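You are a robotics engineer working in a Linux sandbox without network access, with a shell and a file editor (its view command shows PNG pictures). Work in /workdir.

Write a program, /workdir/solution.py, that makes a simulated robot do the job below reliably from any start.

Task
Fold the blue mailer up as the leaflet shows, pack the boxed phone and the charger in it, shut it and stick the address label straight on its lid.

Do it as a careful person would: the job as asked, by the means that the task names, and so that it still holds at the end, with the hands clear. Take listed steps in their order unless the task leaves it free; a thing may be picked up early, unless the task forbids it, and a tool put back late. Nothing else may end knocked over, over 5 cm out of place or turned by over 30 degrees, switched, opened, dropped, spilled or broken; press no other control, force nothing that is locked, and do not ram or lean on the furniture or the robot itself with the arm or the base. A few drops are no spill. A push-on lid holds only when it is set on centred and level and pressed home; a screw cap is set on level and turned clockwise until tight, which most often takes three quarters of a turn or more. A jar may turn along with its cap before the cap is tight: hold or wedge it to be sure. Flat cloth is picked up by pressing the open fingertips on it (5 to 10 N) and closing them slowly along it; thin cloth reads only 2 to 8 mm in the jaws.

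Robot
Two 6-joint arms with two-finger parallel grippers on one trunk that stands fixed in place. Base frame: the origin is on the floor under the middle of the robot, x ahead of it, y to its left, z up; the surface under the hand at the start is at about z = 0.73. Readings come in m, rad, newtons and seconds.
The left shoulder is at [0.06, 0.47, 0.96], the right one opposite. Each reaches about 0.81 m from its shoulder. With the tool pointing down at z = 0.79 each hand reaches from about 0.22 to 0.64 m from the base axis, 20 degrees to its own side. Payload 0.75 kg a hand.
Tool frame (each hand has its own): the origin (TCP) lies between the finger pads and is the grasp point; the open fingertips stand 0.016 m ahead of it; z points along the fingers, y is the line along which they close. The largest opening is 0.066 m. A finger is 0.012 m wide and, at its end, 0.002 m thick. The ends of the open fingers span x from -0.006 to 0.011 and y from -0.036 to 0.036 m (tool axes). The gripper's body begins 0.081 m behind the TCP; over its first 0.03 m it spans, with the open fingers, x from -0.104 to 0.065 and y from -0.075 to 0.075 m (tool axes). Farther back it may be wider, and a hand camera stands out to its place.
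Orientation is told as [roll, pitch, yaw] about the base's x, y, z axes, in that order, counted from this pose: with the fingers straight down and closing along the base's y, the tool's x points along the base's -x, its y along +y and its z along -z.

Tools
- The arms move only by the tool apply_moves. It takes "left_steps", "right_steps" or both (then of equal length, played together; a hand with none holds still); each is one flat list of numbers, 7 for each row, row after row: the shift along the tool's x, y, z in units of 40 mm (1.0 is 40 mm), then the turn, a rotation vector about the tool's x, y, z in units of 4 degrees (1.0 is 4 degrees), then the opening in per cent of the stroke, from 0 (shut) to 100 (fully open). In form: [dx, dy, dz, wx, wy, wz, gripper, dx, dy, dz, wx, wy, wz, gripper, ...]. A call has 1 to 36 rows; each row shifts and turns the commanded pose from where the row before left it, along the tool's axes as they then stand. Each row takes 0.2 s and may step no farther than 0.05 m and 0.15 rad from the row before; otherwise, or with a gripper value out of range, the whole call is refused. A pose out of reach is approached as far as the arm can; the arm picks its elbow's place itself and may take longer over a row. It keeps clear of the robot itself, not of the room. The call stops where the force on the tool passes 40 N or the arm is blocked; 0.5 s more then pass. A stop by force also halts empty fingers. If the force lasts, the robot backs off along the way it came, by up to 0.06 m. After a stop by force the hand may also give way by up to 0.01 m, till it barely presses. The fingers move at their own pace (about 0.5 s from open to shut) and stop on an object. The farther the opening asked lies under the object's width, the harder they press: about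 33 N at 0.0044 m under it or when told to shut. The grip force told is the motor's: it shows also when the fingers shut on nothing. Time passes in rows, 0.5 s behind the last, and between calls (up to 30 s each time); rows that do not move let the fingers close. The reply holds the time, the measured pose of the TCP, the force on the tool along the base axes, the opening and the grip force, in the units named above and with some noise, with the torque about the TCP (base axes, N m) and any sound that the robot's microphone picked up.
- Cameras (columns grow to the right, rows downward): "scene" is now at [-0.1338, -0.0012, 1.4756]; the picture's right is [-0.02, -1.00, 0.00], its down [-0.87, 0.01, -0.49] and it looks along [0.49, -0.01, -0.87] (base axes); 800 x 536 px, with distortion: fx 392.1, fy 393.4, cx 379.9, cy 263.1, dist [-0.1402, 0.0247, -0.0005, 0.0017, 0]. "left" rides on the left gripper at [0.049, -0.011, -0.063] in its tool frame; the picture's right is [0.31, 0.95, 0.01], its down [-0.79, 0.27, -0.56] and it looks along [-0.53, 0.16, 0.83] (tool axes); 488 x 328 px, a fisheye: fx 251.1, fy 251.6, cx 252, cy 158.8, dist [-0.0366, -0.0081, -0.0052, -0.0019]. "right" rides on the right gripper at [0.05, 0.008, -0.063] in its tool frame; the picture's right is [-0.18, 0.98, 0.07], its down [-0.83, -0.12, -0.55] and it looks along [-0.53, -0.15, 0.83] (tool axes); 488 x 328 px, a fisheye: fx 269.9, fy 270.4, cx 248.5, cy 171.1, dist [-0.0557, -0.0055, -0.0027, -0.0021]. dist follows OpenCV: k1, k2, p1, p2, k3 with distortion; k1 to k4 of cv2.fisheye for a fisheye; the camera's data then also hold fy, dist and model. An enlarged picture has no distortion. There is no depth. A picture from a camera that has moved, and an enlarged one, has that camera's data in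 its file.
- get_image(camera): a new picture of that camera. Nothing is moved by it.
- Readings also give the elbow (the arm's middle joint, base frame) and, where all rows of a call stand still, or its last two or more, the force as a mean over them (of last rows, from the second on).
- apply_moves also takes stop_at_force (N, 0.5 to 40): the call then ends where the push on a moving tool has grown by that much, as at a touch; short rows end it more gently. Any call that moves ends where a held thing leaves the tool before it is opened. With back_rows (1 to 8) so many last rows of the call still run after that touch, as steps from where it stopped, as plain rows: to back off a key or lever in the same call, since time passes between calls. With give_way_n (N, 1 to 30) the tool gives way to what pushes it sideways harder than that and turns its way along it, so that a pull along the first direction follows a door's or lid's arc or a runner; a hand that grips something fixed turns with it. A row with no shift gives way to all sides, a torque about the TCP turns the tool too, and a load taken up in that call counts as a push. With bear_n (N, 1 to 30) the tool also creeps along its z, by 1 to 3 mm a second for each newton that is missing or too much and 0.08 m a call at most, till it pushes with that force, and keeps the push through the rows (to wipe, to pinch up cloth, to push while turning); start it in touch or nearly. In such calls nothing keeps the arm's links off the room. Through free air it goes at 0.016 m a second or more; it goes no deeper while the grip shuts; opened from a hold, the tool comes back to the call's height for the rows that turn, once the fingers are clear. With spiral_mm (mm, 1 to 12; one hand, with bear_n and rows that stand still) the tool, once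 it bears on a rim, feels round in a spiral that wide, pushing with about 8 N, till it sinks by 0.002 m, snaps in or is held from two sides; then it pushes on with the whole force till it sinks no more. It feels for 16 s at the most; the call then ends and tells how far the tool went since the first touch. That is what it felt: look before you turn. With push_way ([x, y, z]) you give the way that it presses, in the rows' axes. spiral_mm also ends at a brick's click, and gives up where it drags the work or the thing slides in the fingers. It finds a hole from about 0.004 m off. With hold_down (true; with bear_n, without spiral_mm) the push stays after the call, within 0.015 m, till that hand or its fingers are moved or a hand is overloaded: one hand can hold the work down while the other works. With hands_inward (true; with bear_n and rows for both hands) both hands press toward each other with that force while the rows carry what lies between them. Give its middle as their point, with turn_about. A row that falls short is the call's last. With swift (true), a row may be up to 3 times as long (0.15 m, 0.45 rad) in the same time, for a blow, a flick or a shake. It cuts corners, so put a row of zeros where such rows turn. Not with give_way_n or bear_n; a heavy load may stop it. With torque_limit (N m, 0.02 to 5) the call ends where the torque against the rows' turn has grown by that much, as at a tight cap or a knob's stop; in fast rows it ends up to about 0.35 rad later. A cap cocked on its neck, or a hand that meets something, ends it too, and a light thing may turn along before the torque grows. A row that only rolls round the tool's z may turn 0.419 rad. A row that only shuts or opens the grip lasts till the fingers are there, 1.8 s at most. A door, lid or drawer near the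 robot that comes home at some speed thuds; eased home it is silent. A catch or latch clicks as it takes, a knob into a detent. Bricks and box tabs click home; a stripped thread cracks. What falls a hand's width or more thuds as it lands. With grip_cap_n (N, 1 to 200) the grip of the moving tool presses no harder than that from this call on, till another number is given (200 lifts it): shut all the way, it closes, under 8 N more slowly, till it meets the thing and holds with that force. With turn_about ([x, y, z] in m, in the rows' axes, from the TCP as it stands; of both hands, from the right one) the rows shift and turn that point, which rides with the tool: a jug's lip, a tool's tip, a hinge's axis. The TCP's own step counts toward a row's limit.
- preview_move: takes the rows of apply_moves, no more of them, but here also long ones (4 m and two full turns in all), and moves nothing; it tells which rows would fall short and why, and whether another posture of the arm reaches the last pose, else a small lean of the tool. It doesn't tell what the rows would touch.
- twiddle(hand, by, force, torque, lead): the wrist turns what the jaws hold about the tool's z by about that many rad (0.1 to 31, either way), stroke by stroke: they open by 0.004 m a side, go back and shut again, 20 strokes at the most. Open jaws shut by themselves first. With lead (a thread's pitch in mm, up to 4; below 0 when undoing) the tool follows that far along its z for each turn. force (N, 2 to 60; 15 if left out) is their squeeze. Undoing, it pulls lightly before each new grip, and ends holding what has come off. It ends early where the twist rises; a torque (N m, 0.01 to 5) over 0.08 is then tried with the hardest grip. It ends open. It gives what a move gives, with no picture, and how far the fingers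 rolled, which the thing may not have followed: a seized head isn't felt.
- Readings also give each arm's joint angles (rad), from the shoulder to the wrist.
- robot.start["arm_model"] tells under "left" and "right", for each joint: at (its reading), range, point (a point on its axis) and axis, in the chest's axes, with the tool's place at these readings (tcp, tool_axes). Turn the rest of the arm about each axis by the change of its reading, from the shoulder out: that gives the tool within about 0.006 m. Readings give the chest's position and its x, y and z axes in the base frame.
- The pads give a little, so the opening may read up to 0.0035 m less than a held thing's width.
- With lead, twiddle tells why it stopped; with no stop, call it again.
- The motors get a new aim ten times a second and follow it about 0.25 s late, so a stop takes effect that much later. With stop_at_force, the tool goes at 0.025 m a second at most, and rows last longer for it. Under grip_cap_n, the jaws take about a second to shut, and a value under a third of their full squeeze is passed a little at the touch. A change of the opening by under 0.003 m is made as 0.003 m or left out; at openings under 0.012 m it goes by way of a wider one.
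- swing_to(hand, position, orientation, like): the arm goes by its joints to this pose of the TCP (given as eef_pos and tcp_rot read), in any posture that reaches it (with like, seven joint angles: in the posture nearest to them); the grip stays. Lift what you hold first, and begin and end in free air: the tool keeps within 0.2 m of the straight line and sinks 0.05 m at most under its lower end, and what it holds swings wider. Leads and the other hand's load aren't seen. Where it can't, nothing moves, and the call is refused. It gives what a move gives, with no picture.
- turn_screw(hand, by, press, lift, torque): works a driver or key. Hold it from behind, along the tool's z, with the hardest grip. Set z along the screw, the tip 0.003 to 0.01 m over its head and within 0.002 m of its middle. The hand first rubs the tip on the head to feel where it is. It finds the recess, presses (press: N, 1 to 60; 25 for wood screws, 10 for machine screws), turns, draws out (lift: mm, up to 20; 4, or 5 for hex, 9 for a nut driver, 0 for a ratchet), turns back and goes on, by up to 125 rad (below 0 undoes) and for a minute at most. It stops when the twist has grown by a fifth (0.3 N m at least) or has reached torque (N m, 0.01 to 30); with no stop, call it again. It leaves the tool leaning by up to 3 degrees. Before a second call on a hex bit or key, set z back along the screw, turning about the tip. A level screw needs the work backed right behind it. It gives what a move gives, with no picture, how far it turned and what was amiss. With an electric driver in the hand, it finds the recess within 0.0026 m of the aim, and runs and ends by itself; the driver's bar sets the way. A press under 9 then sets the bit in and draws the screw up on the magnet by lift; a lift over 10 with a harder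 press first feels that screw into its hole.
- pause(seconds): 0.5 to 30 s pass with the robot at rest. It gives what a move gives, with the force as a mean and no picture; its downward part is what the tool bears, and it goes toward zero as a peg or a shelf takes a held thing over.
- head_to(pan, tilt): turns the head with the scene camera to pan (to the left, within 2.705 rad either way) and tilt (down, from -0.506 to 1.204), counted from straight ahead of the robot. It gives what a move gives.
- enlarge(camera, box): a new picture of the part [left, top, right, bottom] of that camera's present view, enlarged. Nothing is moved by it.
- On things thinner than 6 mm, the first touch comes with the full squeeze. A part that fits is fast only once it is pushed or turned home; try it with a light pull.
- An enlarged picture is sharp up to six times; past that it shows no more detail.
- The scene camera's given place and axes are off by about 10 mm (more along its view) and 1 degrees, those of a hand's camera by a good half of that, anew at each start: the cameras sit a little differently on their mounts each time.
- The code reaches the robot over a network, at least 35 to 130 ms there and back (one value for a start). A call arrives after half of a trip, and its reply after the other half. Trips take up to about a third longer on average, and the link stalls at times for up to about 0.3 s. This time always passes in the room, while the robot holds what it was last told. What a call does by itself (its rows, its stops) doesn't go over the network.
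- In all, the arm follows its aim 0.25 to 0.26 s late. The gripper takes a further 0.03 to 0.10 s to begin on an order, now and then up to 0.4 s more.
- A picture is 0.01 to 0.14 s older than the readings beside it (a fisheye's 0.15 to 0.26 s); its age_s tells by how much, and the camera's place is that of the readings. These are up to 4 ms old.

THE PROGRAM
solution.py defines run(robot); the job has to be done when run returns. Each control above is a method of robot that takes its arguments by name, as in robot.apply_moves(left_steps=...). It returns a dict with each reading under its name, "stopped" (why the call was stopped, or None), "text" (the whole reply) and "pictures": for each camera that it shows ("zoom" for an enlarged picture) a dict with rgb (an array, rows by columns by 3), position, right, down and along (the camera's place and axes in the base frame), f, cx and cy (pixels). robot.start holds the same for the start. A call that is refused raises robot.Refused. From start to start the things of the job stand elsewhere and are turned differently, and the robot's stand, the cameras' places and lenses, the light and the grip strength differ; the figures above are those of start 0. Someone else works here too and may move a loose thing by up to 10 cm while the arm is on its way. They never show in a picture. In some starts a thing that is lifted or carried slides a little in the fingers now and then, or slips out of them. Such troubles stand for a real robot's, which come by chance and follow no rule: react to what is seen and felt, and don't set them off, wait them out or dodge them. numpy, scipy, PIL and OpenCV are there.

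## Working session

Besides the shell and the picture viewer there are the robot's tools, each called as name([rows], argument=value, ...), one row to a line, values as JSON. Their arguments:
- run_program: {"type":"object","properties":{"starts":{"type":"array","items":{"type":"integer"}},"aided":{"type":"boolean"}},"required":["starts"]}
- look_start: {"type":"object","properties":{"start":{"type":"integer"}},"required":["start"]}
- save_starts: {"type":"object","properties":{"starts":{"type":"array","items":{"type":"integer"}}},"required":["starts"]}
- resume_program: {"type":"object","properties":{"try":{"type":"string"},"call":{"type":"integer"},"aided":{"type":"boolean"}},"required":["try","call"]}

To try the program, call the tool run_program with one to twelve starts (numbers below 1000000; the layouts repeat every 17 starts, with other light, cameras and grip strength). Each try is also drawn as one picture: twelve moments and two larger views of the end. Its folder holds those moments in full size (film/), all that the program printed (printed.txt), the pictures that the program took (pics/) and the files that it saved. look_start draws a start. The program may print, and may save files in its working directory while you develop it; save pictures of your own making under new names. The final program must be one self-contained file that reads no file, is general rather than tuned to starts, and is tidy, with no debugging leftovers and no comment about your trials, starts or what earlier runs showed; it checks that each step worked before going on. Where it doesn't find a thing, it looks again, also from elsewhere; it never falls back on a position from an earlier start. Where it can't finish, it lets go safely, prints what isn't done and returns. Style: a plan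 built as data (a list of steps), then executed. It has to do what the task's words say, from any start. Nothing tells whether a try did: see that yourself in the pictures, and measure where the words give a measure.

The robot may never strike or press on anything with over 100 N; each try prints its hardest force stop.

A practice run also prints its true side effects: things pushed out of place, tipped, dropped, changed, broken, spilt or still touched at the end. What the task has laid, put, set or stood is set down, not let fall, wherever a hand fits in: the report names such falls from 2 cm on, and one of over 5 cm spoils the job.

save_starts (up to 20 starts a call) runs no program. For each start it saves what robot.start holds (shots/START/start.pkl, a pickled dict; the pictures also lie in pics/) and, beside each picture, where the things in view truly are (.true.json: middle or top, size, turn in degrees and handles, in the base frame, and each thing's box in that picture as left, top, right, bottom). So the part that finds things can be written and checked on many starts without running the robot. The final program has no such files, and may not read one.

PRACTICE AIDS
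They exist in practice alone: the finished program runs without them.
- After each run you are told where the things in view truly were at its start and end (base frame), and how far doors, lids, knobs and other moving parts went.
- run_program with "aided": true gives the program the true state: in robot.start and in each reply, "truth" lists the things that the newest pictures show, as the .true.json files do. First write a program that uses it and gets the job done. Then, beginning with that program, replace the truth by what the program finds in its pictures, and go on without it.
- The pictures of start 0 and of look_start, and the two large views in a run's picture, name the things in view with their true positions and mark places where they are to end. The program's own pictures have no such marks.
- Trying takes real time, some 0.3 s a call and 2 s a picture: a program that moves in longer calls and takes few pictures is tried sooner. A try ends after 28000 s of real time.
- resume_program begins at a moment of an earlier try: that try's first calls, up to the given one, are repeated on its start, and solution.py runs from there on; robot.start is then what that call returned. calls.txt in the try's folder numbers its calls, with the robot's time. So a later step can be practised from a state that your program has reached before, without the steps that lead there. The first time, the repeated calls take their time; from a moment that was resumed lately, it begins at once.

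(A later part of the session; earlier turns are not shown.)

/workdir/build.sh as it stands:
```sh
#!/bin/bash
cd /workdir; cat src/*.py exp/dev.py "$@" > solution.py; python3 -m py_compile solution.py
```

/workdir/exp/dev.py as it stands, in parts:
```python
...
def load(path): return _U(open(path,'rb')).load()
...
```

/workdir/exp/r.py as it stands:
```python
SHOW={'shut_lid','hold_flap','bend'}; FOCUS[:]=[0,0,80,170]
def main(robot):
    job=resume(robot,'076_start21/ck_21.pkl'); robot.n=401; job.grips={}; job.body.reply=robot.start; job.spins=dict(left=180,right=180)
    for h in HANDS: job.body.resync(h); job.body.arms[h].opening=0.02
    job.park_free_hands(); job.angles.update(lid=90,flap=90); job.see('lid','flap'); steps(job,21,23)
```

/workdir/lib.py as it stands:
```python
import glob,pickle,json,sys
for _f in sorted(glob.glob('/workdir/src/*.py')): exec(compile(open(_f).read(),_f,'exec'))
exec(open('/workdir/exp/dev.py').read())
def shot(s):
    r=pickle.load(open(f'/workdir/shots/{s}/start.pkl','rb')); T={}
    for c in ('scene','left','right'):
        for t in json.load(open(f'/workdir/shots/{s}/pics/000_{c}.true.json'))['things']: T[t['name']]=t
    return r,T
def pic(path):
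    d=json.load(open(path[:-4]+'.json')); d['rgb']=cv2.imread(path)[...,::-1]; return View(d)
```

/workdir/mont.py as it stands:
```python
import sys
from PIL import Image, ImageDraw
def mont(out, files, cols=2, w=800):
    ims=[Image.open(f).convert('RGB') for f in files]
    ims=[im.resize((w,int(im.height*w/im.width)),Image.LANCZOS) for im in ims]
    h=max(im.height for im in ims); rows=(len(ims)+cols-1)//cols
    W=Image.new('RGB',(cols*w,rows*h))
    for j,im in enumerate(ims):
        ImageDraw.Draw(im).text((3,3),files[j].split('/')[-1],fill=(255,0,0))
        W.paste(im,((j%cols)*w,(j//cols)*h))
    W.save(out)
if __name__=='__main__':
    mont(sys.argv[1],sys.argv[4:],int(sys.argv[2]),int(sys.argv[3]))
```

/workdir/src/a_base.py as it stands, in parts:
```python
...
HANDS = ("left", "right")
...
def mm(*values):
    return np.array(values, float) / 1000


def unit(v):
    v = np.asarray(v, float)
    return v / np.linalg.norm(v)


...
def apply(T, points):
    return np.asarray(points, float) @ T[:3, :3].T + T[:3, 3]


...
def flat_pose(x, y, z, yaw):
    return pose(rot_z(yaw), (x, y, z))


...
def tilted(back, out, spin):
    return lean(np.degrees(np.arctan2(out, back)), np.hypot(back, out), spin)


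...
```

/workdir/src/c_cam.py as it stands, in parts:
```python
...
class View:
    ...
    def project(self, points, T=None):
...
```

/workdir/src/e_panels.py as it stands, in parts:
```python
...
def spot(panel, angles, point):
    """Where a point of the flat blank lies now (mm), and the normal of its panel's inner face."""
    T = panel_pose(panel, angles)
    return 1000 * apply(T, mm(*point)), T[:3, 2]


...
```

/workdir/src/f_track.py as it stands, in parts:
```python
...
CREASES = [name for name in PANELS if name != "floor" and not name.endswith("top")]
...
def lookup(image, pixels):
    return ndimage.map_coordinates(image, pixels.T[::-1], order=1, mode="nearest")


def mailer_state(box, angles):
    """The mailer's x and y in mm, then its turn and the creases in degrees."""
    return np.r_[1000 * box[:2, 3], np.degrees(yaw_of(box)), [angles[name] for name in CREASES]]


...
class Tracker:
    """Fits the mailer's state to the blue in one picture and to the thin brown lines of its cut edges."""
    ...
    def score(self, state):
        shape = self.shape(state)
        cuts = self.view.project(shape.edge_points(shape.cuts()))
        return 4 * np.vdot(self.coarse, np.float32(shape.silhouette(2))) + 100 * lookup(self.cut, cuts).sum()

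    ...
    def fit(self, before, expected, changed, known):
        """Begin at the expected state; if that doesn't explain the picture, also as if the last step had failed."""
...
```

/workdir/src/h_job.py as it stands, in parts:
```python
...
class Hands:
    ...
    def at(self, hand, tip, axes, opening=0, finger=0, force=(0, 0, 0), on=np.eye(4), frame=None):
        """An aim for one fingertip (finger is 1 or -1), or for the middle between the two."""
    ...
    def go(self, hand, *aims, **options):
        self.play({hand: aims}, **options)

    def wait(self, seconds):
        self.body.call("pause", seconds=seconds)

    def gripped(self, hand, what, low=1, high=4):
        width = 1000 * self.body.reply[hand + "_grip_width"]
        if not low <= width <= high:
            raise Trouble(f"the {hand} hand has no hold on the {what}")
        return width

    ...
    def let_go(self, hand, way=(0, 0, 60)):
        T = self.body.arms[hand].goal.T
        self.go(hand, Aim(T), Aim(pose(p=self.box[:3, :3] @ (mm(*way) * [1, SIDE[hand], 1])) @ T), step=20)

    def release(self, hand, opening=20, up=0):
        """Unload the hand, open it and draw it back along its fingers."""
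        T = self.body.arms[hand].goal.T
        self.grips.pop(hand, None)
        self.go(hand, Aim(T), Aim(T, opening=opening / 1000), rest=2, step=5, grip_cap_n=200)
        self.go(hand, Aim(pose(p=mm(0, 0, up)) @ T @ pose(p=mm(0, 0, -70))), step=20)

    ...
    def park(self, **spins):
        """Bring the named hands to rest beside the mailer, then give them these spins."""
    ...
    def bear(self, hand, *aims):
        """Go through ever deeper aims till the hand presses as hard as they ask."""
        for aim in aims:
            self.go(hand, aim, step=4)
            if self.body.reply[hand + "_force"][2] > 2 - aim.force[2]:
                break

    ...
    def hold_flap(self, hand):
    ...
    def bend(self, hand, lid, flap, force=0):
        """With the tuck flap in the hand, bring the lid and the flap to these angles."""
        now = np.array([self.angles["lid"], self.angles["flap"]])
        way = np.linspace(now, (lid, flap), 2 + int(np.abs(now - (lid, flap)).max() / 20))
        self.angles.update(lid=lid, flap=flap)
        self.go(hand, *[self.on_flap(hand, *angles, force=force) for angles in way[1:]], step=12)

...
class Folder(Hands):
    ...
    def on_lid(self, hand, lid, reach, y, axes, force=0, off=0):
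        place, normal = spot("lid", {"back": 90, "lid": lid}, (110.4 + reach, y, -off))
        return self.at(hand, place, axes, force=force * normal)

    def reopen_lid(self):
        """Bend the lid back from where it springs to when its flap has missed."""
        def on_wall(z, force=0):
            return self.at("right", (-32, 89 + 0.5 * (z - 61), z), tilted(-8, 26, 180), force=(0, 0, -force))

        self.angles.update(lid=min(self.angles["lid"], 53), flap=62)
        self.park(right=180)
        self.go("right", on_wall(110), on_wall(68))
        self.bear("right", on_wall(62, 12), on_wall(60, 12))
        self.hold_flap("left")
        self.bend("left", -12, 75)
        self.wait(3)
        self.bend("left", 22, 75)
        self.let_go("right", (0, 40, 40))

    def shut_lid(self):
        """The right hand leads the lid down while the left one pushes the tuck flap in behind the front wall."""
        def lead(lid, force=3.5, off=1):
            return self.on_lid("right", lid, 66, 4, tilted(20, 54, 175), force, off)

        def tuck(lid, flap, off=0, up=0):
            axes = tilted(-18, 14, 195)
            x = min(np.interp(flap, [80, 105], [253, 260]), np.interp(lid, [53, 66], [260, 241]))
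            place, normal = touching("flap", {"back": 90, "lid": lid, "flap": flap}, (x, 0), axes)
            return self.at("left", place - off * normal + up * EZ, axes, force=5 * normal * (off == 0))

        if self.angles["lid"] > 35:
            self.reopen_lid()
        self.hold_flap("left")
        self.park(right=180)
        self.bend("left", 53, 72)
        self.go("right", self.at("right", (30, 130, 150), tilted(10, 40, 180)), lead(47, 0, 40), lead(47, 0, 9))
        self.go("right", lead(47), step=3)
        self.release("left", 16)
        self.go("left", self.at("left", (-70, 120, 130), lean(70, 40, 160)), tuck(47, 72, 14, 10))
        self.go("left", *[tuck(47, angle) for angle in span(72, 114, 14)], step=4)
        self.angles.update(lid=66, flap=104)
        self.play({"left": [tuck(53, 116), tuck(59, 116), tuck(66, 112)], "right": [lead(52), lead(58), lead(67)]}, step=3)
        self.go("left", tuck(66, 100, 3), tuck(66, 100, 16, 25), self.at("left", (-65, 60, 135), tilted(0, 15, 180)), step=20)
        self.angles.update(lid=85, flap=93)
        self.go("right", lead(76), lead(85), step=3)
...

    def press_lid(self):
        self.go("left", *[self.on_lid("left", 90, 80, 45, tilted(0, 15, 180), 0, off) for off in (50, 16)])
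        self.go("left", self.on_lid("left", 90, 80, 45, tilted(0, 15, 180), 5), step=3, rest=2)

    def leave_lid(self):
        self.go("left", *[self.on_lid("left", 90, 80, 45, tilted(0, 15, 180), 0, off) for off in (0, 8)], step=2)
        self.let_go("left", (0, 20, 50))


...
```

resume_program(try="076_start21", call=400, aided=true)

```text
start 21: the program ran to its end; ended at 1531 s after 200 calls; force stops 0; side effects: none; picture: runs/078_start21/film.png
truly, at the start (base frame, m): blue mailer middle [0.355, -0.042, 0.727], turned -88.0 degrees; boxed phone middle [0.532, 0.398, 0.734], turned 56.0 degrees; blue mailer inside top [0.359, -0.042, 0.728], turned -88.0 degrees; charger middle [0.443, 0.217, 0.734], turned -104.0 degrees; address label middle [0.49, -0.326, 0.801], turned -93.0 degrees; blue mailer left inner wall middle [0.348, 0.146, 0.727], turned to -0.0 degrees (shut 90.0, open 0.0); blue mailer left wall top middle [0.349, 0.114, 0.727], turned to -0.0 degrees (shut 90.0, open 0.0); blue mailer left back ear middle [0.43, 0.073, 0.727], turned to 0.0 degrees (shut 90.0, open 0.0); blue mailer right outer wall middle [0.36, -0.165, 0.727], turned to -0.0 degrees (shut 90.0, open 0.0); blue mailer right front ear middle [0.28, -0.158, 0.727], turned to -0.0 degrees (shut 90.0, open 0.0); blue mailer front wall middle [0.275, -0.045, 0.727], turned to 0.0 degrees (shut 90.0, open 0.0); blue mailer left lid wing middle [0.512, 0.067, 0.727], turned to 0.0 degrees (shut 90.0, open 0.0); blue mailer right wall top middle [0.361, -0.198, 0.727], turned to -0.0 degrees (shut 90.0, open 0.0); blue mailer left outer wall middle [0.351, 0.081, 0.727], turned to -0.0 degrees (shut 90.0, open 0.0); blue mailer right back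 ear middle [0.439, -0.151, 0.727], turned to 0.0 degrees (shut 90.0, open 0.0); blue mailer back wall middle [0.436, -0.039, 0.727], turned to -0.0 degrees (shut 90.0, open 0.0)
truly, at the end (base frame, m): blue mailer middle [0.441, 0.045, 0.727], turned -90.0 degrees; boxed phone middle [0.42, 0.043, 0.737], turned -90.0 degrees; charger middle [0.416, 0.033, 0.754], turned -90.0 degrees; address label middle [0.49, -0.326, 0.801], turned -93.0 degrees; blue mailer right wall top middle [0.441, -0.045, 0.786], turned to 92.0 degrees (shut 90.0, open 0.0); blue mailer right lid wing middle [0.438, -0.035, 0.797], turned to 95.0 degrees (shut 90.0, open 0.0); blue mailer left wall top middle [0.441, 0.135, 0.786], turned to 88.4 degrees (shut 90.0, open 0.0); blue mailer left lid wing middle [0.438, 0.126, 0.797], turned to 91.7 degrees (shut 90.0, open 0.0); blue mailer right outer wall middle [0.441, -0.049, 0.757], turned to 89.5 degrees (shut 90.0, open 0.0); blue mailer left outer wall middle [0.441, 0.139, 0.757], turned to 89.6 degrees (shut 90.0, open 0.0); blue mailer right inner wall middle [0.441, -0.041, 0.757], turned to 87.3 degrees (shut 90.0, open 0.0); blue mailer left inner wall middle [0.441, 0.131, 0.758], turned to 90.9 degrees (shut 90.0, open 0.0); blue mailer tuck flap middle [0.386, 0.045, 0.833], turned to 57.7 degrees (shut 90.0, open 0.0); blue mailer lid middle [0.45, 0.045, 0.815], turned to 53.9 degrees (shut 90.0, open 0.0); label feeder middle [0.535, -0.328, 0.763], turned -93.0 degrees; blue mailer front wall middle [0.39, 0.045, 0.756], turned to 90.8 degrees (shut 90.0, open 0.0)
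truly, parts that move: blue mailer left inner wall turns from 90 (shut) to 0 (open) degrees: -0 at the start, -0 to 90.9 on the way, 90.9 at the end; blue mailer left wall top turns from 90 (shut) to 0 (open) degrees: -0 at the start, -0 to 88.6 on the way, 88.4 at the end; blue mailer left back ear turns from 90 (shut) to 0 (open) degrees: 0 at the start, 0 to 0 on the way, 0 at the end; blue mailer right outer wall turns from 90 (shut) to 0 (open) degrees: -0 at the start, -0 to 90.5 on the way, 89.5 at the end; blue mailer right front ear turns from 90 (shut) to 0 (open) degrees: -0 at the start, -0 to 91.2 on the way, 89.5 at the end; blue mailer front wall turns from 90 (shut) to 0 (open) degrees: 0 at the start, 0 to 91.3 on the way, 90.8 at the end; blue mailer left lid wing turns from 90 (shut) to 0 (open) degrees: 0 at the start, 0 to 91.9 on the way, 91.7 at the end; blue mailer right wall top turns from 90 (shut) to 0 (open) degrees: -0 at the start, -0 to 92.4 on the way, 92 at the end
```

```bash
cd /workdir; grep -v "park |$" runs/078_start21/out.txt | cut -c1-190 | head -60; ls runs/078_start21/pics | grep png | tr '\n' ' '
```

```text
#404 SEE t1123 m0.000 box(373 68 y-3.9) err(6 2 0.1) L81/53 T90/58 |  F91 L53 T58 box(368 66 727 y-4 t0) ph(364 65 737 y-94 t0) ch(359 55 754 y-94 t0)
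STEP 21 shut the lid call 404 t 1124
#405 reopen_lid R[-33 -93 68] e[-1 -1 0] F[-2 -4 2] g0.0 |
#406 bear R[-30 -92 61] e[2 -2 -1] F[-2 -11 16] g0.0 |
#409 hold_flap L[-56 57 104] e[2 0 -3] F[-2 2 -2] g18.0 |
#411 hold_flap L[-56 57 104] e[2 0 -3] F[-3 5 0] g2.0 | T61
#413 bend L[40 57 171] e[-3 0 -1] F[-6 2 3] g2.0 | B89 L-6 T69 ph(365 67 737 y-95 t0)
#416 bend L[-17 58 147] e[2 1 -2] F[2 2 1] g2.0 | L24 T72 box(368 68 727 y-4 t0)
#417 let_go R[-32 -131 104] e[-2 -1 2] F[3 5 -3] g0.0 |
#420 bend L[-54 57 101] e[1 0 0] F[-1 0 4] g2.0 | B91 L52 ph(363 66 737 y-94 t0)
#422 shut_lid R[12 -3 119] e[1 1 5] F[6 5 -3] g0.0 | T71
#424 shut_lid R[0 -2 104] e[-5 2 -4] F[2 1 1] g0.0 |
#425 release L[-54 57 102] e[-1 0 -1] F[-2 2 4] g16.0 |
#426 release L[-62 127 96] e[-1 1 0] F[3 -1 2] g16.0 |
#428 shut_lid L[-66 2 131] e[1 2 -1] F[-3 4 0] g0.0 |
#430 shut_lid L[-40 4 82] e[2 4 0] F[-5 4 2] g0.0 | L59 T98 box(379 65 727 y-5 t0) ph(373 65 737 y-95 t0) ch(367 54 754 y-94 t0)
#432 shut_lid L[-42 2 71] e[6 2 2] F[2 -3 -3] g0.0 R[-10 -3 85] e[-2 1 -4] F[2 1 3] g0.0 | L73 T78 box(384 65 727 y-6 t0) ph(377 64 737 y-95 t0) ch(371 54 754 y-95 t0)
#434 shut_lid L[-66 60 135] e[-1 0 0] F[0 -1 -3] g0.0 | T72
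#436 shut_lid R[-14 -4 70] e[0 0 1] F[-1 -3 8] g0.0 | L85 T59
#437 press_lid L[-27 45 78] e[1 0 0] F[1 -2 2] g0.0 |
#438 press_lid L[-28 46 65] e[0 1 3] F[-3 4 14] g0.0 | L87 T43
#440 shut_lid R[-13 -5 81] e[0 -1 0] F[3 4 -4] g0.0 |
#441 let_go R[-11 -25 121] e[0 -1 1] F[4 5 -3] g0.0 |
#444 leave_lid L[-26 46 70] e[2 1 1] F[0 1 -3] g0.0 | L84 T58
#445 let_go L[-27 65 120] e[0 0 0] F[2 -5 -2] g0.0 | L53
#447 SEE t1209 m0.000 box(390 69 y-5.3) err(5 4 0.5) L55/53 T89/58 | 
#448 reopen_lid R[-32 -91 68] e[0 1 0] F[-2 -4 1] g0.0 |
#449 bear R[-32 -90 63] e[0 -1 1] F[-3 -7 17] g0.0 |
#452 hold_flap L[-58 57 104] e[-1 0 -2] F[-2 1 -2] g18.0 |
#454 hold_flap L[-58 56 104] e[0 -1 -2] F[-1 2 1] g2.0 | T60
#456 bend L[41 57 172] e[-2 0 0] F[-5 2 3] g2.0 | B89 L-6 T71
#459 bend L[-17 57 147] e[2 0 -2] F[1 -1 1] g2.0 | L23 T74
#460 let_go R[-31 -130 103] e[-1 0 0] F[2 4 -2] g0.0 |
#463 bend L[-54 57 101] e[1 0 0] F[0 1 6] g2.0 | B91 L51 T72
#465 shut_lid R[12 -3 117] e[1 1 4] F[6 4 -2] g0.0 |
#467 shut_lid R[2 -4 104] e[-3 0 -3] F[3 1 3] g0.0 |
#468 release L[-54 56 101] e[-1 -1 -1] F[-1 1 2] g16.0 |
#469 release L[-60 126 95] e[1 0 -2] F[1 -1 0] g16.0 |
#471 shut_lid L[-70 2 130] e[-2 2 -1] F[-2 5 1] g0.0 |
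#473 shut_lid L[-40 2 81] e[2 2 -1] F[-5 3 2] g0.0 | L59 T99 box(396 63 727 y-6 t0) ph(386 63 737 y-96 t0) ch(380 53 754 y-96 t0)
#475 shut_lid L[-43 1 71] e[4 1 1] F[3 -4 -2] g0.0 R[-10 -4 85] e[-2 0 -3] F[3 1 2] g0.0 | L73 T76 box(400 63 727 y-7 t0) ph(388 63 737 y-96 t0) ch(383 53 754 y-96 t0)
#477 shut_lid L[-66 61 133] e[-1 1 -2] F[-1 0 -3] g0.0 | T72
#479 shut_lid R[-13 -3 70] e[2 1 1] F[3 -1 6] g0.0 | L84 T62
#480 press_lid L[-28 46 79] e[1 1 1] F[1 -2 2] g0.0 |
#481 press_lid L[-28 46 65] e[1 1 3] F[-5 3 15] g0.0 | L87 T43
#483 shut_lid R[-12 -2 83] e[1 2 2] F[4 5 -4] g0.0 | T41
#484 let_go R[-9 -23 121] e[2 1 0] F[4 4 -2] g0.0 |
#487 leave_lid L[-26 46 71] e[2 1 1] F[0 -1 -2] g0.0 | L83 T58
#488 let_go L[-28 65 119] e[-1 0 -1] F[4 -4 -1] g0.0 | L54
#490 SEE t1295 m0.000 box(406 67 y-6.9) err(5 4 0.2) L56/54 T89/58 | 
#492 shove L[0 122 27] e[0 0 -1] F[-3 2 3] g50.3 R[1 -120 28] e[1 2 0] F[-2 -2 2] g48.5 |
#493 shove L[1 98 28] e[1 -1 0] F[-3 8 1] g50.3 R[0 -97 30] e[0 2 2] F[0 -7 -3] g48.5 |
#494 carry L[-33 92 27] e[0 -2 -1] F[3 3 -3] g50.3 R[3 -100 30] e[3 1 2] F[-3 -7 1] g48.5 | box(402 61 727 y2 t0) ph(390 59 737 y-88 t0) ch(386 49 754 y-87 t0)
#495 shove L[2 140 89] e[2 0 -1] F[4 -2 -3] g50.3 R[1 -139 90] e[1 1 0] F[4 3 -3] g48.5 |
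#497 SEE t1313 m0.000 box(407 65 y2.4) err(6 3 0.0) L57/52 T89/58 | 
#499 reopen_lid R[-32 -92 68] e[0 0 0] F[-3 -5 2] g0.0 |
#500 bear R[-32 -90 63] e[0 0 1] F[-7 -10 18] g0.0 | box(402 63 727 y2 t0) ph(390 61 737 y-87 t0) ch(386 51 754 y-87 t0)
#503 hold_flap L[-58 58 102] e[-1 1 -4] F[-1 2 -2] g18.0 |
#505 hold_flap L[-58 58 102] e[-1 1 -4] F[-4 7 0] g2.0 | T62
#507 bend L[44 58 172] e[1 1 0] F[-4 4 5] g2.0 | B89 L-9 T73 box(404 63 727 y2 t0) ph(392 61 737 y-88 t0)
457_zoom.png 462_zoom.png 464_zoom.png 466_zoom.png 469_zoom.png 473_zoom.png 475_zoom.png 477_zoom.png 481_zoom.png 483_zoom.png 485_zoom.png 487_zoom.png 490_zoom.png 494_zoom.png 501_zoom.png 506_zoom.png 508_zoom.png 510_zoom.png 513_zoom.png 517_zoom.png 520_zoom.png 522_zoom.png 526_zoom.png 528_zoom.png 530_zoom.png 532_zoom.png 534_zoom.png 538_zoom.png 545_zoom.png 553_zoom.png 559_zoom.png 561_zoom.png 563_zoom.png 566_zoom.png 570_zoom.png 572_zoom.png 574_zoom.png 578_zoom.png 580_zoom.png 582_zoom.png 584_zoom.png 586_zoom.png 591_zoom.png 598_zoom.png 605_zoom.png 606_zoom.png 613_zoom.png 614_zoom.png 621_zoom.png 623_zoom.png 625_zoom.png 628_zoom.png 632_zoom.png 634_zoom.png 636_zoom.png 640_zoom.png 642_zoom.png 644_zoom.png 646_zoom.png 648_zoom.png 652_zoom.png 659_zoom.png 
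```

```bash
cd /workdir && P=runs/078_start21/pics; python3 mont.py pics/m.png 3 560 $P/457_zoom.png $P/477_zoom.png $P/481_zoom.png $P/483_zoom.png $P/485_zoom.png $P/487_zoom.png
```

```text
(no output)
```

View /workdir/pics/m.png

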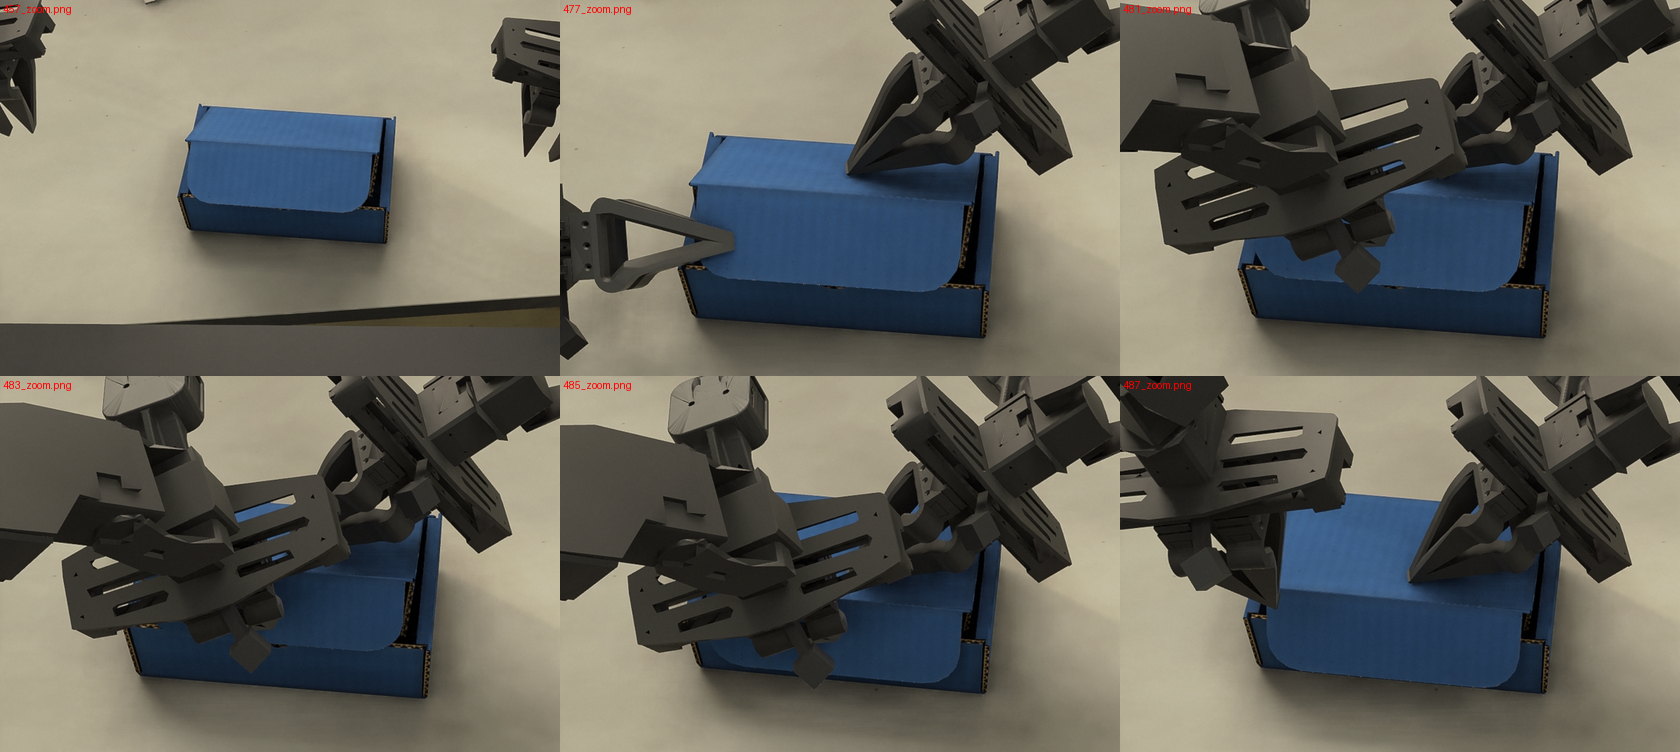

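```bash
cd /workdir && mkdir -p old/src_078 && cp src/*.py old/src_078/ && python3 - <<'EOF'
s=open('/workdir/src/h_job.py').read()
a=s.index('    def reopen_lid('); b=s.index('    def press_lid(')
s=s[:a]+'''    def reopen_lid(self):
        """Bend the lid back from where it springs to when its flap has missed."""
        def on_wall(z, force=0):
            return self.at("left", (-32, 89 + 0.5 * (z - 61), z), tilted(-8, 26, 180), force=(0, 0, -force))

        self.angles.update(lid=min(self.angles["lid"], 53), flap=62)
        self.park(left=180)
        self.go("left", on_wall(110), on_wall(68))
        self.bear("left", on_wall(62, 12), on_wall(60, 12))
        self.hold_flap("right")
        self.bend("right", -12, 75)
        self.wait(3)
        self.bend("right", 22, 75)
        self.let_go("left", (0, 40, 40))

    def shut_lid(self):
        """The left hand squeezes the tuck flap toward the lid and sets it in behind the front wall."""
        def astride(lid, flap, opening=0, up=0):
            angles = {"back": 90, "lid": lid, "flap": flap}
            rear, front = spot("lid", angles, (171, 20, 0))[0], spot("flap", angles, (242, 20, 0))[0]
            axes = tilted(np.degrees(np.arcsin(unit(front - rear)[2])), 6, 90)
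            return self.at("left", (rear + front) / 2 - up * axes[:, 2], axes, opening, force=(0, 0, -3 * (opening == 0)))

        def lead(lid, force=3.5, off=1):
            return self.on_lid("right", lid, 66, 45, tilted(20, 60, 175), force, off)

        if self.angles["lid"] > 35:
            self.reopen_lid()
        self.hold_flap("right")
        self.park(left=90)
        self.bend("right", 52, 72)
        self.bend("right", 46, 80)
        self.go("left", astride(44, 80, 66, 70), astride(44, 80, 66, 25), step=20)
        self.go("left", astride(44, 80, 66), step=5)
        self.release("right", 14)
        self.angles.update(lid=44, flap=112)
        self.go("left", astride(44, 80, 58), astride(44, 96, 48), astride(44, 112, 34), step=2, grip_cap_n=14)
        self.go("left", astride(44, 112), grip={"left": 0}, rest=3)
        self.gripped("left", "lid and its flap", 28, 52)
        self.angles.update(lid=65)
        self.go("left", astride(55, 112), astride(65, 112), step=4)
        self.go("right", self.at("right", (0, 140, 130), tilted(10, 60, 180)), lead(65, 0, 30), lead(65, 0, 10))
        self.go("right", lead(65), step=3)
        self.go("left", astride(65, 112, 60), grip={"left": 0.06}, grip_cap_n=200, rest=2)
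        self.angles.update(flap=104)
        self.go("left", astride(65, 112, 60, 50), self.at("left", (-40, 90, 140), tilted(0, 15, 180)), step=20)
        self.angles.update(lid=85, flap=93)
        self.go("right", lead(76), lead(85), step=3)
        self.press_lid()
        self.go("right", lead(85, 0), lead(85, 0, 13), step=3)
        self.let_go("right", (0, 20, 40))
        self.spins.update(left=180)
        self.park(right=180)
        self.wait(10)
        self.leave_lid()

'''+s[b:]
open('/workdir/src/h_job.py','w').write(s)
EOF
python3 dry.py 0 v 2>&1 | awk '/^fold the tuck/{p=1} p' | cut -c1-200; sed -i "s/job.angles.update(lid=90,flap=90); job.see('lid','flap')/job.angles.update(lid=53,flap=60); job.see('lid')/" exp/r.py; ./build.sh exp/truth.py exp/r.py
```

```text
fold the tuck flap 864
 pose fold the tuck flap 340 55 3 | 
  hold_side<move_mailer:116 r fing -5(rf2/right outer)
  hold_flap<fold_flap:168 l fing -4(lf2/flap)
  bend<fold_flap:177 l body -0(lroot1/left wing)
  bend<fold_flap:177 l body 5(lroot1/left wing)
fold the right wing 917
fold the left wing 938
  hold_flap<fold_wing:166 r fing 2(rf2/right wing)
  hold_flap<fold_wing:168 r fing -4(rf1/flap)
shut the lid 970
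  shut_lid<carry_out:534 l fing -2(lf2/flap)
stick the address label on 1035
  lay_label<carry_out:666 r body 4(rroot2/right top)
  lay_label<carry_out:669 r fing -2(rf2/lid) body 1(rroot2/right outer)
  lay_label<carry_out:671 r body 2(rroot2/right outer)
press the lid home 1108
 t 1128 cpu 51
```

resume_program(try="076_start21", call=400, aided=true)

```text
start 21: the program ran to its end; ended at 1257 s after 80 calls; force stops 0; side effects: none; picture: runs/079_start21/film.png
truly, at the start (base frame, m): blue mailer middle [0.355, -0.042, 0.727], turned -88.0 degrees; boxed phone middle [0.532, 0.398, 0.734], turned 56.0 degrees; blue mailer inside top [0.359, -0.042, 0.728], turned -88.0 degrees; charger middle [0.443, 0.217, 0.734], turned -104.0 degrees; address label middle [0.49, -0.326, 0.801], turned -93.0 degrees; blue mailer left inner wall middle [0.348, 0.146, 0.727], turned to -0.0 degrees (shut 90.0, open 0.0); blue mailer left wall top middle [0.349, 0.114, 0.727], turned to -0.0 degrees (shut 90.0, open 0.0); blue mailer left back ear middle [0.43, 0.073, 0.727], turned to 0.0 degrees (shut 90.0, open 0.0); blue mailer right outer wall middle [0.36, -0.165, 0.727], turned to -0.0 degrees (shut 90.0, open 0.0); blue mailer right front ear middle [0.28, -0.158, 0.727], turned to -0.0 degrees (shut 90.0, open 0.0); blue mailer front wall middle [0.275, -0.045, 0.727], turned to 0.0 degrees (shut 90.0, open 0.0); blue mailer left lid wing middle [0.512, 0.067, 0.727], turned to 0.0 degrees (shut 90.0, open 0.0); blue mailer right wall top middle [0.361, -0.198, 0.727], turned to -0.0 degrees (shut 90.0, open 0.0); blue mailer left outer wall middle [0.351, 0.081, 0.727], turned to -0.0 degrees (shut 90.0, open 0.0); blue mailer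 right back ear middle [0.439, -0.151, 0.727], turned to 0.0 degrees (shut 90.0, open 0.0); blue mailer back wall middle [0.436, -0.039, 0.727], turned to -0.0 degrees (shut 90.0, open 0.0)
truly, at the end (base frame, m): blue mailer middle [0.38, 0.089, 0.727], turned -92.0 degrees; boxed phone middle [0.374, 0.088, 0.737], turned -92.0 degrees; blue mailer inside top [0.384, 0.088, 0.728], turned -92.0 degrees; charger middle [0.368, 0.077, 0.754], turned -91.0 degrees; address label middle [0.49, -0.326, 0.801], turned -93.0 degrees; blue mailer left lid wing middle [0.397, 0.169, 0.827], turned to 91.8 degrees (shut 90.0, open 0.0); blue mailer left wall top middle [0.383, 0.179, 0.786], turned to 88.5 degrees (shut 90.0, open 0.0); blue mailer right lid wing middle [0.393, 0.008, 0.827], turned to 95.5 degrees (shut 90.0, open 0.0); blue mailer right wall top middle [0.378, -0.002, 0.786], turned to 92.3 degrees (shut 90.0, open 0.0); blue mailer left outer wall middle [0.383, 0.182, 0.757], turned to 89.5 degrees (shut 90.0, open 0.0); blue mailer left inner wall middle [0.382, 0.175, 0.758], turned to 90.7 degrees (shut 90.0, open 0.0); blue mailer right outer wall middle [0.377, -0.005, 0.757], turned to 89.5 degrees (shut 90.0, open 0.0); blue mailer right front ear middle [0.349, -0.001, 0.755], turned to 89.5 degrees (shut 90.0, open 0.0); blue mailer right inner wall middle [0.378, 0.002, 0.757], turned to 87.0 degrees (shut 90.0, open 0.0); blue mailer tuck flap middle [0.373, 0.089, 0.879], turned to 73.8 degrees (shut 90.0, open 0.0); blue mailer lid middle [0.415, 0.088, 0.833], turned to 18.4 degrees (shut 90.0, open 0.0)
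truly, parts that move: blue mailer left inner wall turns from 90 (shut) to 0 (open) degrees: -0 at the start, -0 to 90.7 on the way, 90.7 at the end; blue mailer left wall top turns from 90 (shut) to 0 (open) degrees: -0 at the start, -0 to 88.6 on the way, 88.5 at the end; blue mailer left back ear turns from 90 (shut) to 0 (open) degrees: 0 at the start, 0 to 0 on the way, 0 at the end; blue mailer right outer wall turns from 90 (shut) to 0 (open) degrees: -0 at the start, -0 to 89.5 on the way, 89.5 at the end; blue mailer right front ear turns from 90 (shut) to 0 (open) degrees: -0 at the start, -0 to 89.5 on the way, 89.5 at the end; blue mailer front wall turns from 90 (shut) to 0 (open) degrees: 0 at the start, 0 to 90.7 on the way, 90.5 at the end; blue mailer left lid wing turns from 90 (shut) to 0 (open) degrees: 0 at the start, 0 to 91.9 on the way, 91.8 at the end; blue mailer right wall top turns from 90 (shut) to 0 (open) degrees: -0 at the start, -0 to 92.4 on the way, 92.3 at the end
```

```bash
cd /workdir; grep -v "park |$" runs/079_start21/out.txt | cut -c1-190 | head -48; ls runs/079_start21/pics | grep png | head -30 | tr '\n' ' '
```

```text
#404 SEE t1123 m0.000 box(373 70 y-4.0) err(5 4 0.0) L56/53 T60/58 |  F91 L53 T58 box(368 66 727 y-4 t0) ph(364 65 737 y-94 t0) ch(359 55 754 y-94 t0)
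STEP 21 shut the lid call 404 t 1124
#405 reopen_lid L[-35 94 67] e[-3 1 -1] F[-3 3 0] g0.0 |
#406 bear L[-37 93 61] e[-5 4 -1] F[-7 6 18] g0.0 |
#409 hold_flap R[-55 -59 103] e[3 -2 -3] F[-1 -3 3] g18.0 | lfe91
#411 hold_flap R[-56 -58 103] e[2 -1 -3] F[-3 -7 3] g2.0 | L57
#413 bend R[43 -58 172] e[0 -1 0] F[-5 -7 3] g2.0 | B88 L-5 T70 ph(366 65 737 y-94 t0)
#416 bend R[-17 -59 147] e[2 -2 -1] F[2 1 0] g2.0 | L25 box(370 66 727 y-3 t0) ch(361 54 754 y-93 t0)
#417 let_go L[-32 129 103] e[-2 -1 0] F[4 -3 -2] g0.0 |
#418 park | B90
#420 bend R[-51 -59 105] e[3 -2 2] F[0 -3 4] g2.0 | L52 ch(359 55 755 y-93 t0)
#422 bend R[-45 -59 111] e[1 -2 1] F[-1 -1 -2] g2.0 | L47 T77
#424 shut_lid L[-12 22 136] e[1 -1 1] F[2 0 2] g65.5 | box(368 66 728 y-3 t0)
#426 shut_lid L[-17 19 111] e[0 -1 1] F[1 -1 1] g65.5 | ph(364 65 737 y-93 t0)
#427 release R[-43 -59 113] e[2 -2 2] F[-1 -1 -2] g14.0 | L41
#428 release R[-53 -126 106] e[0 1 1] F[2 3 -5] g14.0 |
#430 shut_lid L[-12 18 108] e[-1 -2 4] F[2 -5 1] g33.3 | L48 T106 box(372 65 727 y-4 t0) ph(367 65 737 y-94 t0) ch(362 54 754 y-93 t0)
#432 shut_lid L[-12 19 105] e[-1 -1 1] F[-1 0 3] g22.0 | L51 T132
shut the lid: the left hand has no hold on the lid and its flap
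#433 release L[-12 16 108] e[-1 -2 4] F[1 -2 0] g36.0 | L47 T105
#434 release L[-15 25 171] e[0 0 -3] F[1 0 -3] g35.5 | L22 T76 box(371 67 727 y-3 t0) ch(360 55 754 y-93 t0)
#435 release R[-53 -126 106] e[-1 1 1] F[1 3 -5] g28.0 |
#436 release R[-62 -196 99] e[-1 0 -1] F[3 2 1] g28.0 |
#438 SEE t1183 m0.006 box(378 71 y-3.2) err(8 4 0.1) L23/22 T92/76 | 
#441 hold_flap R[-17 -57 137] e[0 0 -1] F[-4 -4 4] g18.5 | T67 rw101 box(374 78 727 y-3 t0) ph(369 78 737 y-93 t0) ch(364 67 754 y-92 t0)
#443 hold_flap R[-17 -57 135] e[0 0 -3] F[-2 -3 4] g0.0 | rw96
shut the lid: the right hand has no hold on the tuck flap
#444 release R[-16 -57 136] e[0 0 -3] F[-2 -3 3] g13.8 |
#445 release R[-24 -127 135] e[0 -1 1] F[2 2 -5] g14.0 |
#447 SEE t1201 m0.005 box(382 82 y-2.9) err(8 4 -0.1) L22/22 T69/67 | 
#450 hold_flap R[-20 -58 151] e[-1 -1 0] F[-3 -3 2] g20.0 |
#452 hold_flap R[-20 -58 152] e[-1 -1 0] F[-4 -5 5] g2.0 | T70
#454 bend R[-52 -56 106] e[2 1 3] F[-2 -3 5] g2.0 | L50 T74 box(376 80 727 y-2 t0) ph(371 80 737 y-93 t0) ch(366 69 754 y-92 t0)
#456 bend R[-45 -58 111] e[1 -1 2] F[0 -2 0] g2.0 | L44 T81
#458 shut_lid L[-13 23 134] e[0 0 0] F[1 0 2] g66.0 |
#460 shut_lid L[-16 19 110] e[1 -1 1] F[1 0 1] g66.0 |
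#461 release R[-43 -58 113] e[2 -1 2] F[-1 -2 -3] g14.0 | L39
#462 release R[-53 -127 107] e[-1 0 2] F[2 2 -5] g14.0 |
#464 shut_lid L[-11 19 107] e[0 -1 4] F[3 -4 2] g32.3 | L46 T116 box(378 79 727 y-2 t0) ph(372 78 737 y-92 t0)
#466 shut_lid L[-10 19 105] e[0 -1 1] F[-3 2 8] g23.0 | L49 T139
shut the lid: the left hand has no hold on the lid and its flap
#467 release L[-9 17 107] e[2 -1 3] F[1 -1 -1] g35.5 | L43 T116
#468 release L[-14 27 174] e[0 1 0] F[-1 0 -3] g38.0 | L22 T78
#469 release R[-53 -128 108] e[0 -2 3] F[3 1 -5] g28.0 |
#470 release R[-62 -196 99] e[-1 0 0] F[2 1 0] g28.0 |
#472 SEE t1239 m0.006 box(385 84 y-2.2) err(7 4 -0.1) L23/22 T91/78 | 
#475 hold_flap R[-18 -59 138] e[-1 -2 -1] F[-3 -4 3] g18.7 | L17 T74 rw101 box(379 89 727 y-2 t0) ph(373 88 737 y-92 t0) ch(368 77 754 y-91 t0)
#477 hold_flap R[-18 -58 135] e[-1 -1 -3] F[-2 -3 3] g0.0 | rw96
457_zoom.png 462_zoom.png 464_zoom.png 466_zoom.png 469_zoom.png 473_zoom.png 475_zoom.png 477_zoom.png 479_zoom.png 483_zoom.png 485_zoom.png 492_zoom.png 495_zoom.png 497_zoom.png 501_zoom.png 504_zoom.png 506_zoom.png 508_zoom.png 510_zoom.png 512_zoom.png 514_zoom.png 518_zoom.png 520_zoom.png 526_zoom.png 530_zoom.png 532_zoom.png 536_zoom.png 
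```

```bash
cd /workdir && ./ed <<'EOF'
sub('h','''        def astride(lid, flap, opening=0, up=0):''','''        def astride(lid, flap, opening=32, up=0):''')
sub('h','''axes, opening, force=(0, 0, -3 * (opening == 0)))''','''axes, opening, force=(0, 0, -3 * (opening < 60)))''')
sub('h','''astride(44, 112, 34), step=2, grip_cap_n=14)
        self.go("left", astride(44, 112), grip={"left": 0}, rest=3)
        self.gripped("left", "lid and its flap", 28, 52)
''','''astride(44, 112), step=2, rest=2)
''')
EOF
./build.sh exp/truth.py exp/r.py
cat > tr5.py <<'EOF'
exec(open('/workdir/lib.py').read())
def tracker_of(s):
    v=s['view']; v.rgb=np.float32(v.rgb); unk=np.unpackbits(s['unknown'])[:v.size.prod()].reshape(v.size[::-1])>0
    return Tracker(v,s['box'][2,3],unk,unk)
for d in sorted(sum((glob.glob('runs/'+g+'*') for g in sys.argv[1].split(',')),[])):
    for f in sorted(glob.glob(d+'/see_*.pkl'))[-9:]:
        s=load(f)
        if s['names']!=('lid','flap') or s['angles']['lid']<80: continue
        t=tracker_of(s); known=dict.fromkeys(["front","back"]+[h+e for h in HANDS for e in (" front ear"," back ear")],90)
        x=t.fit(s['before'],mailer_state(s['box'],s['angles']),s['names'],known); a=dict(zip(CREASES,x[3:]))
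        box=flat_pose(*x[:2]/1000,s['box'][2,3],np.radians(x[2]))
        rim=np.array([[mm(-51.5+dx,y,60) for y in (*range(-55,-14,2),*range(15,56,2))] for dx in range(-4,5)])
        c=np.array([lookup(t.to_cut,t.view.project(apply(box,r))) for r in rim]).min(0)
        print(f[5:],'true',s['A'].get('lid'),s['A'].get('flap'),'L%.0f T%.0f'%(a['lid'],a['flap']),[int(t.score(mailer_state(box,{**a,'lid':l,'flap':T}))-t.score(x)) for l,T in ((90,90),(53,58),(40,72),(22,75))],'rim %.2f'%(c<3).mean())
EOF
(python3 tr5.py 076,079 > /tmp/a.txt &  python3 tr5.py 074,077,078 > /tmp/b.txt; wait); cat /tmp/a.txt /tmp/b.txt
```

```text
076_start10/see_425.pkl true 91.14454363589078 None L93 T90 [-96, -2544, -1951, -14887] rim 1.00
076_start13/see_409.pkl true 91.7131639583053 None L93 T90 [-352, -1072, -1186, -14281] rim 1.00
076_start2/see_416.pkl true 91.71465504485076 None L93 T90 [-346, -2186, -1135, -14634] rim 1.00
076_start20/see_409.pkl true None None L93 T90 [-103, -2128, -831, -13752] rim 1.00
076_start21/see_401.pkl true 53.32643260625861 None L66 T90 [-1021, -296, -1654, -14773] rim 0.00
076_start21/see_419.pkl true 53.386978171609144 None L54 T90 [129, -122, -592, -14396] rim 0.00
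076_start21/see_437.pkl true 53.507999553436974 None L56 T90 [-891, -1141, -1756, -16311] rim 0.00
076_start21/see_455.pkl true 53.367224192048155 None L56 T86 [-1263, -1416, -2212, -17180] rim 0.00
076_start21/see_456.pkl true 53.367224192048155 None L56 T86 [-994, -1330, -2175, -17308] rim 0.00
076_start26/see_423.pkl true 90.57119338465435 None L93 T90 [-316, -2162, -1243, -13828] rim 1.00
076_start29/see_410.pkl true 91.71465504485076 None L93 T90 [-90, -903, -1375, -14865] rim 1.00
076_start31/see_395.pkl true 91.7124570274483 None L93 T90 [-106, -1696, -695, -13865] rim 1.00
076_start7/see_412.pkl true 91.14476392290464 None L93 T90 [-100, -2346, -1413, -13737] rim 1.00
076_start8/see_405.pkl true 90.57113119646044 None L93 T90 [-104, -1778, -779, -14253] rim 1.00
079_start21/see_438.pkl true 21.5 75.6 L23 T92 [-10480, -10763, -10219, -2007] rim 0.33
079_start21/see_447.pkl true 21.6 67.4 L22 T69 [-13401, -13469, -13026, -1436] rim 0.33
079_start21/see_472.pkl true 21.5 77.9 L23 T91 [-11028, -11615, -10989, -2127] rim 0.33
079_start21/see_481.pkl true 18.4 73.8 L19 T75 [-15602, -15287, -15359, -3998] rim 0.33
074_start1/see_401.pkl true 91.7124570274483 None L93 T90 [-97, -224, -335, -14499] rim 1.00
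074_start10/see_436.pkl true 90.57259516348037 None L93 T90 [-105, -1942, -1162, -14242] rim 1.00
074_start11/see_402.pkl true 89.99999999999997 None L93 T90 [-75, -961, -1341, -15495] rim 1.00
074_start15/see_405.pkl true 91.71509351842388 None L93 T90 [-92, -712, -742, -14210] rim 1.00
074_start16/see_418.pkl true 89.99954628305812 None L93 T90 [-107, -820, -1428, -15478] rim 1.00
074_start5/see_432.pkl true 89.42723762607204 None L93 T90 [-90, -1165, -1597, -16300] rim 1.00
074_start6/see_396.pkl true 89.42817026090745 None L93 T90 [-61, -540, -1039, -15591] rim 1.00
074_start9/see_409.pkl true 91.14205196972398 None L90 T90 [0, -1132, -1290, -15808] rim 1.00
077_start21/see_404.pkl true 53.32643260625861 None L64 T90 [-825, -223, -1493, -14709] rim 0.00
077_start21/see_440.pkl true 53.421724163359244 None L56 T87 [-827, -1134, -1742, -15608] rim 0.00
077_start21/see_477.pkl true 53.22770674428736 None L56 T90 [-918, -1142, -1816, -16241] rim 0.00
077_start21/see_493.pkl true 45.69068092159321 None L43 T90 [-166, -96, -82, -15237] rim 0.17
077_start21/see_504.pkl true 43.694364598878934 None L39 T90 [-172, -205, 97, -14992] rim 0.19
078_start21/see_447.pkl true 53.3 58.1 L55 T89 [-696, -177, -1607, -15329] rim 0.00
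078_start21/see_490.pkl true 53.5 58.1 L56 T89 [-942, -1196, -1742, -16200] rim 0.00
078_start21/see_541.pkl true 53.8 57.4 L55 T90 [-220, 33, -314, -15979] rim 0.00
078_start21/see_601.pkl true 53.9 57.7 L58 T90 [-1038, -684, -1884, -17587] rim 0.00
```

resume_program(try="076_start21", call=400, aided=true)

```text
start 21: the program ran to its end; ended at 1314 s after 90 calls; force stops 0; side effects: none; picture: runs/080_start21/film.png
truly, at the start (base frame, m): blue mailer middle [0.355, -0.042, 0.727], turned -88.0 degrees; boxed phone middle [0.532, 0.398, 0.734], turned 56.0 degrees; blue mailer inside top [0.359, -0.042, 0.728], turned -88.0 degrees; charger middle [0.443, 0.217, 0.734], turned -104.0 degrees; address label middle [0.49, -0.326, 0.801], turned -93.0 degrees; blue mailer left inner wall middle [0.348, 0.146, 0.727], turned to -0.0 degrees (shut 90.0, open 0.0); blue mailer left wall top middle [0.349, 0.114, 0.727], turned to -0.0 degrees (shut 90.0, open 0.0); blue mailer left back ear middle [0.43, 0.073, 0.727], turned to 0.0 degrees (shut 90.0, open 0.0); blue mailer right outer wall middle [0.36, -0.165, 0.727], turned to -0.0 degrees (shut 90.0, open 0.0); blue mailer right front ear middle [0.28, -0.158, 0.727], turned to -0.0 degrees (shut 90.0, open 0.0); blue mailer front wall middle [0.275, -0.045, 0.727], turned to 0.0 degrees (shut 90.0, open 0.0); blue mailer left lid wing middle [0.512, 0.067, 0.727], turned to 0.0 degrees (shut 90.0, open 0.0); blue mailer right wall top middle [0.361, -0.198, 0.727], turned to -0.0 degrees (shut 90.0, open 0.0); blue mailer left outer wall middle [0.351, 0.081, 0.727], turned to -0.0 degrees (shut 90.0, open 0.0); blue mailer right back ear middle [0.439, -0.151, 0.727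], turned to 0.0 degrees (shut 90.0, open 0.0); blue mailer back wall middle [0.436, -0.039, 0.727], turned to -0.0 degrees (shut 90.0, open 0.0)
truly, at the end (base frame, m): blue mailer middle [0.378, 0.065, 0.727], turned -95.0 degrees; boxed phone middle [0.372, 0.064, 0.737], turned -95.0 degrees; charger middle [0.366, 0.054, 0.754], turned -95.0 degrees; address label middle [0.373, 0.045, 0.785], turned -94.0 degrees; blue mailer left wall top middle [0.386, 0.155, 0.786], turned to 88.5 degrees (shut 90.0, open 0.0); blue mailer right wall top middle [0.37, -0.025, 0.786], turned to 92.3 degrees (shut 90.0, open 0.0); blue mailer left outer wall middle [0.386, 0.158, 0.757], turned to 89.5 degrees (shut 90.0, open 0.0); blue mailer right outer wall middle [0.37, -0.029, 0.757], turned to 89.5 degrees (shut 90.0, open 0.0); blue mailer left front ear middle [0.357, 0.157, 0.755], turned to 89.7 degrees (shut 90.0, open 0.0); blue mailer right front ear middle [0.341, -0.023, 0.755], turned to 89.4 degrees (shut 90.0, open 0.0); blue mailer left inner wall middle [0.386, 0.151, 0.758], turned to 90.8 degrees (shut 90.0, open 0.0); blue mailer left lid wing middle [0.387, 0.146, 0.762], turned to 91.9 degrees (shut 90.0, open 0.0); blue mailer right inner wall middle [0.371, -0.021, 0.757], turned to 87.0 degrees (shut 90.0, open 0.0); blue mailer right lid wing middle [0.372, -0.015, 0.762], turned to 95.2 degrees (shut 90.0, open 0.0); blue mailer lid middle [0.379, 0.065, 0.784], turned to 91.5 degrees (shut 90.0, open 0.0); blue mailer front wall middle [0.327, 0.069, 0.756], turned to 89.3 degrees (shut 90.0, open 0.0)
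truly, parts that move: blue mailer left inner wall turns from 90 (shut) to 0 (open) degrees: -0 at the start, -0 to 90.8 on the way, 90.8 at the end; blue mailer left wall top turns from 90 (shut) to 0 (open) degrees: -0 at the start, -0 to 88.6 on the way, 88.5 at the end; blue mailer left back ear turns from 90 (shut) to 0 (open) degrees: 0 at the start, 0 to 0 on the way, 0 at the end; blue mailer right outer wall turns from 90 (shut) to 0 (open) degrees: -0 at the start, -0 to 90.5 on the way, 89.5 at the end; blue mailer right front ear turns from 90 (shut) to 0 (open) degrees: -0 at the start, -0 to 91.2 on the way, 89.4 at the end; blue mailer front wall turns from 90 (shut) to 0 (open) degrees: 0 at the start, 0 to 90.7 on the way, 89.3 at the end; blue mailer left lid wing turns from 90 (shut) to 0 (open) degrees: 0 at the start, 0 to 91.9 on the way, 91.9 at the end; blue mailer right wall top turns from 90 (shut) to 0 (open) degrees: -0 at the start, -0 to 92.4 on the way, 92.3 at the end
```

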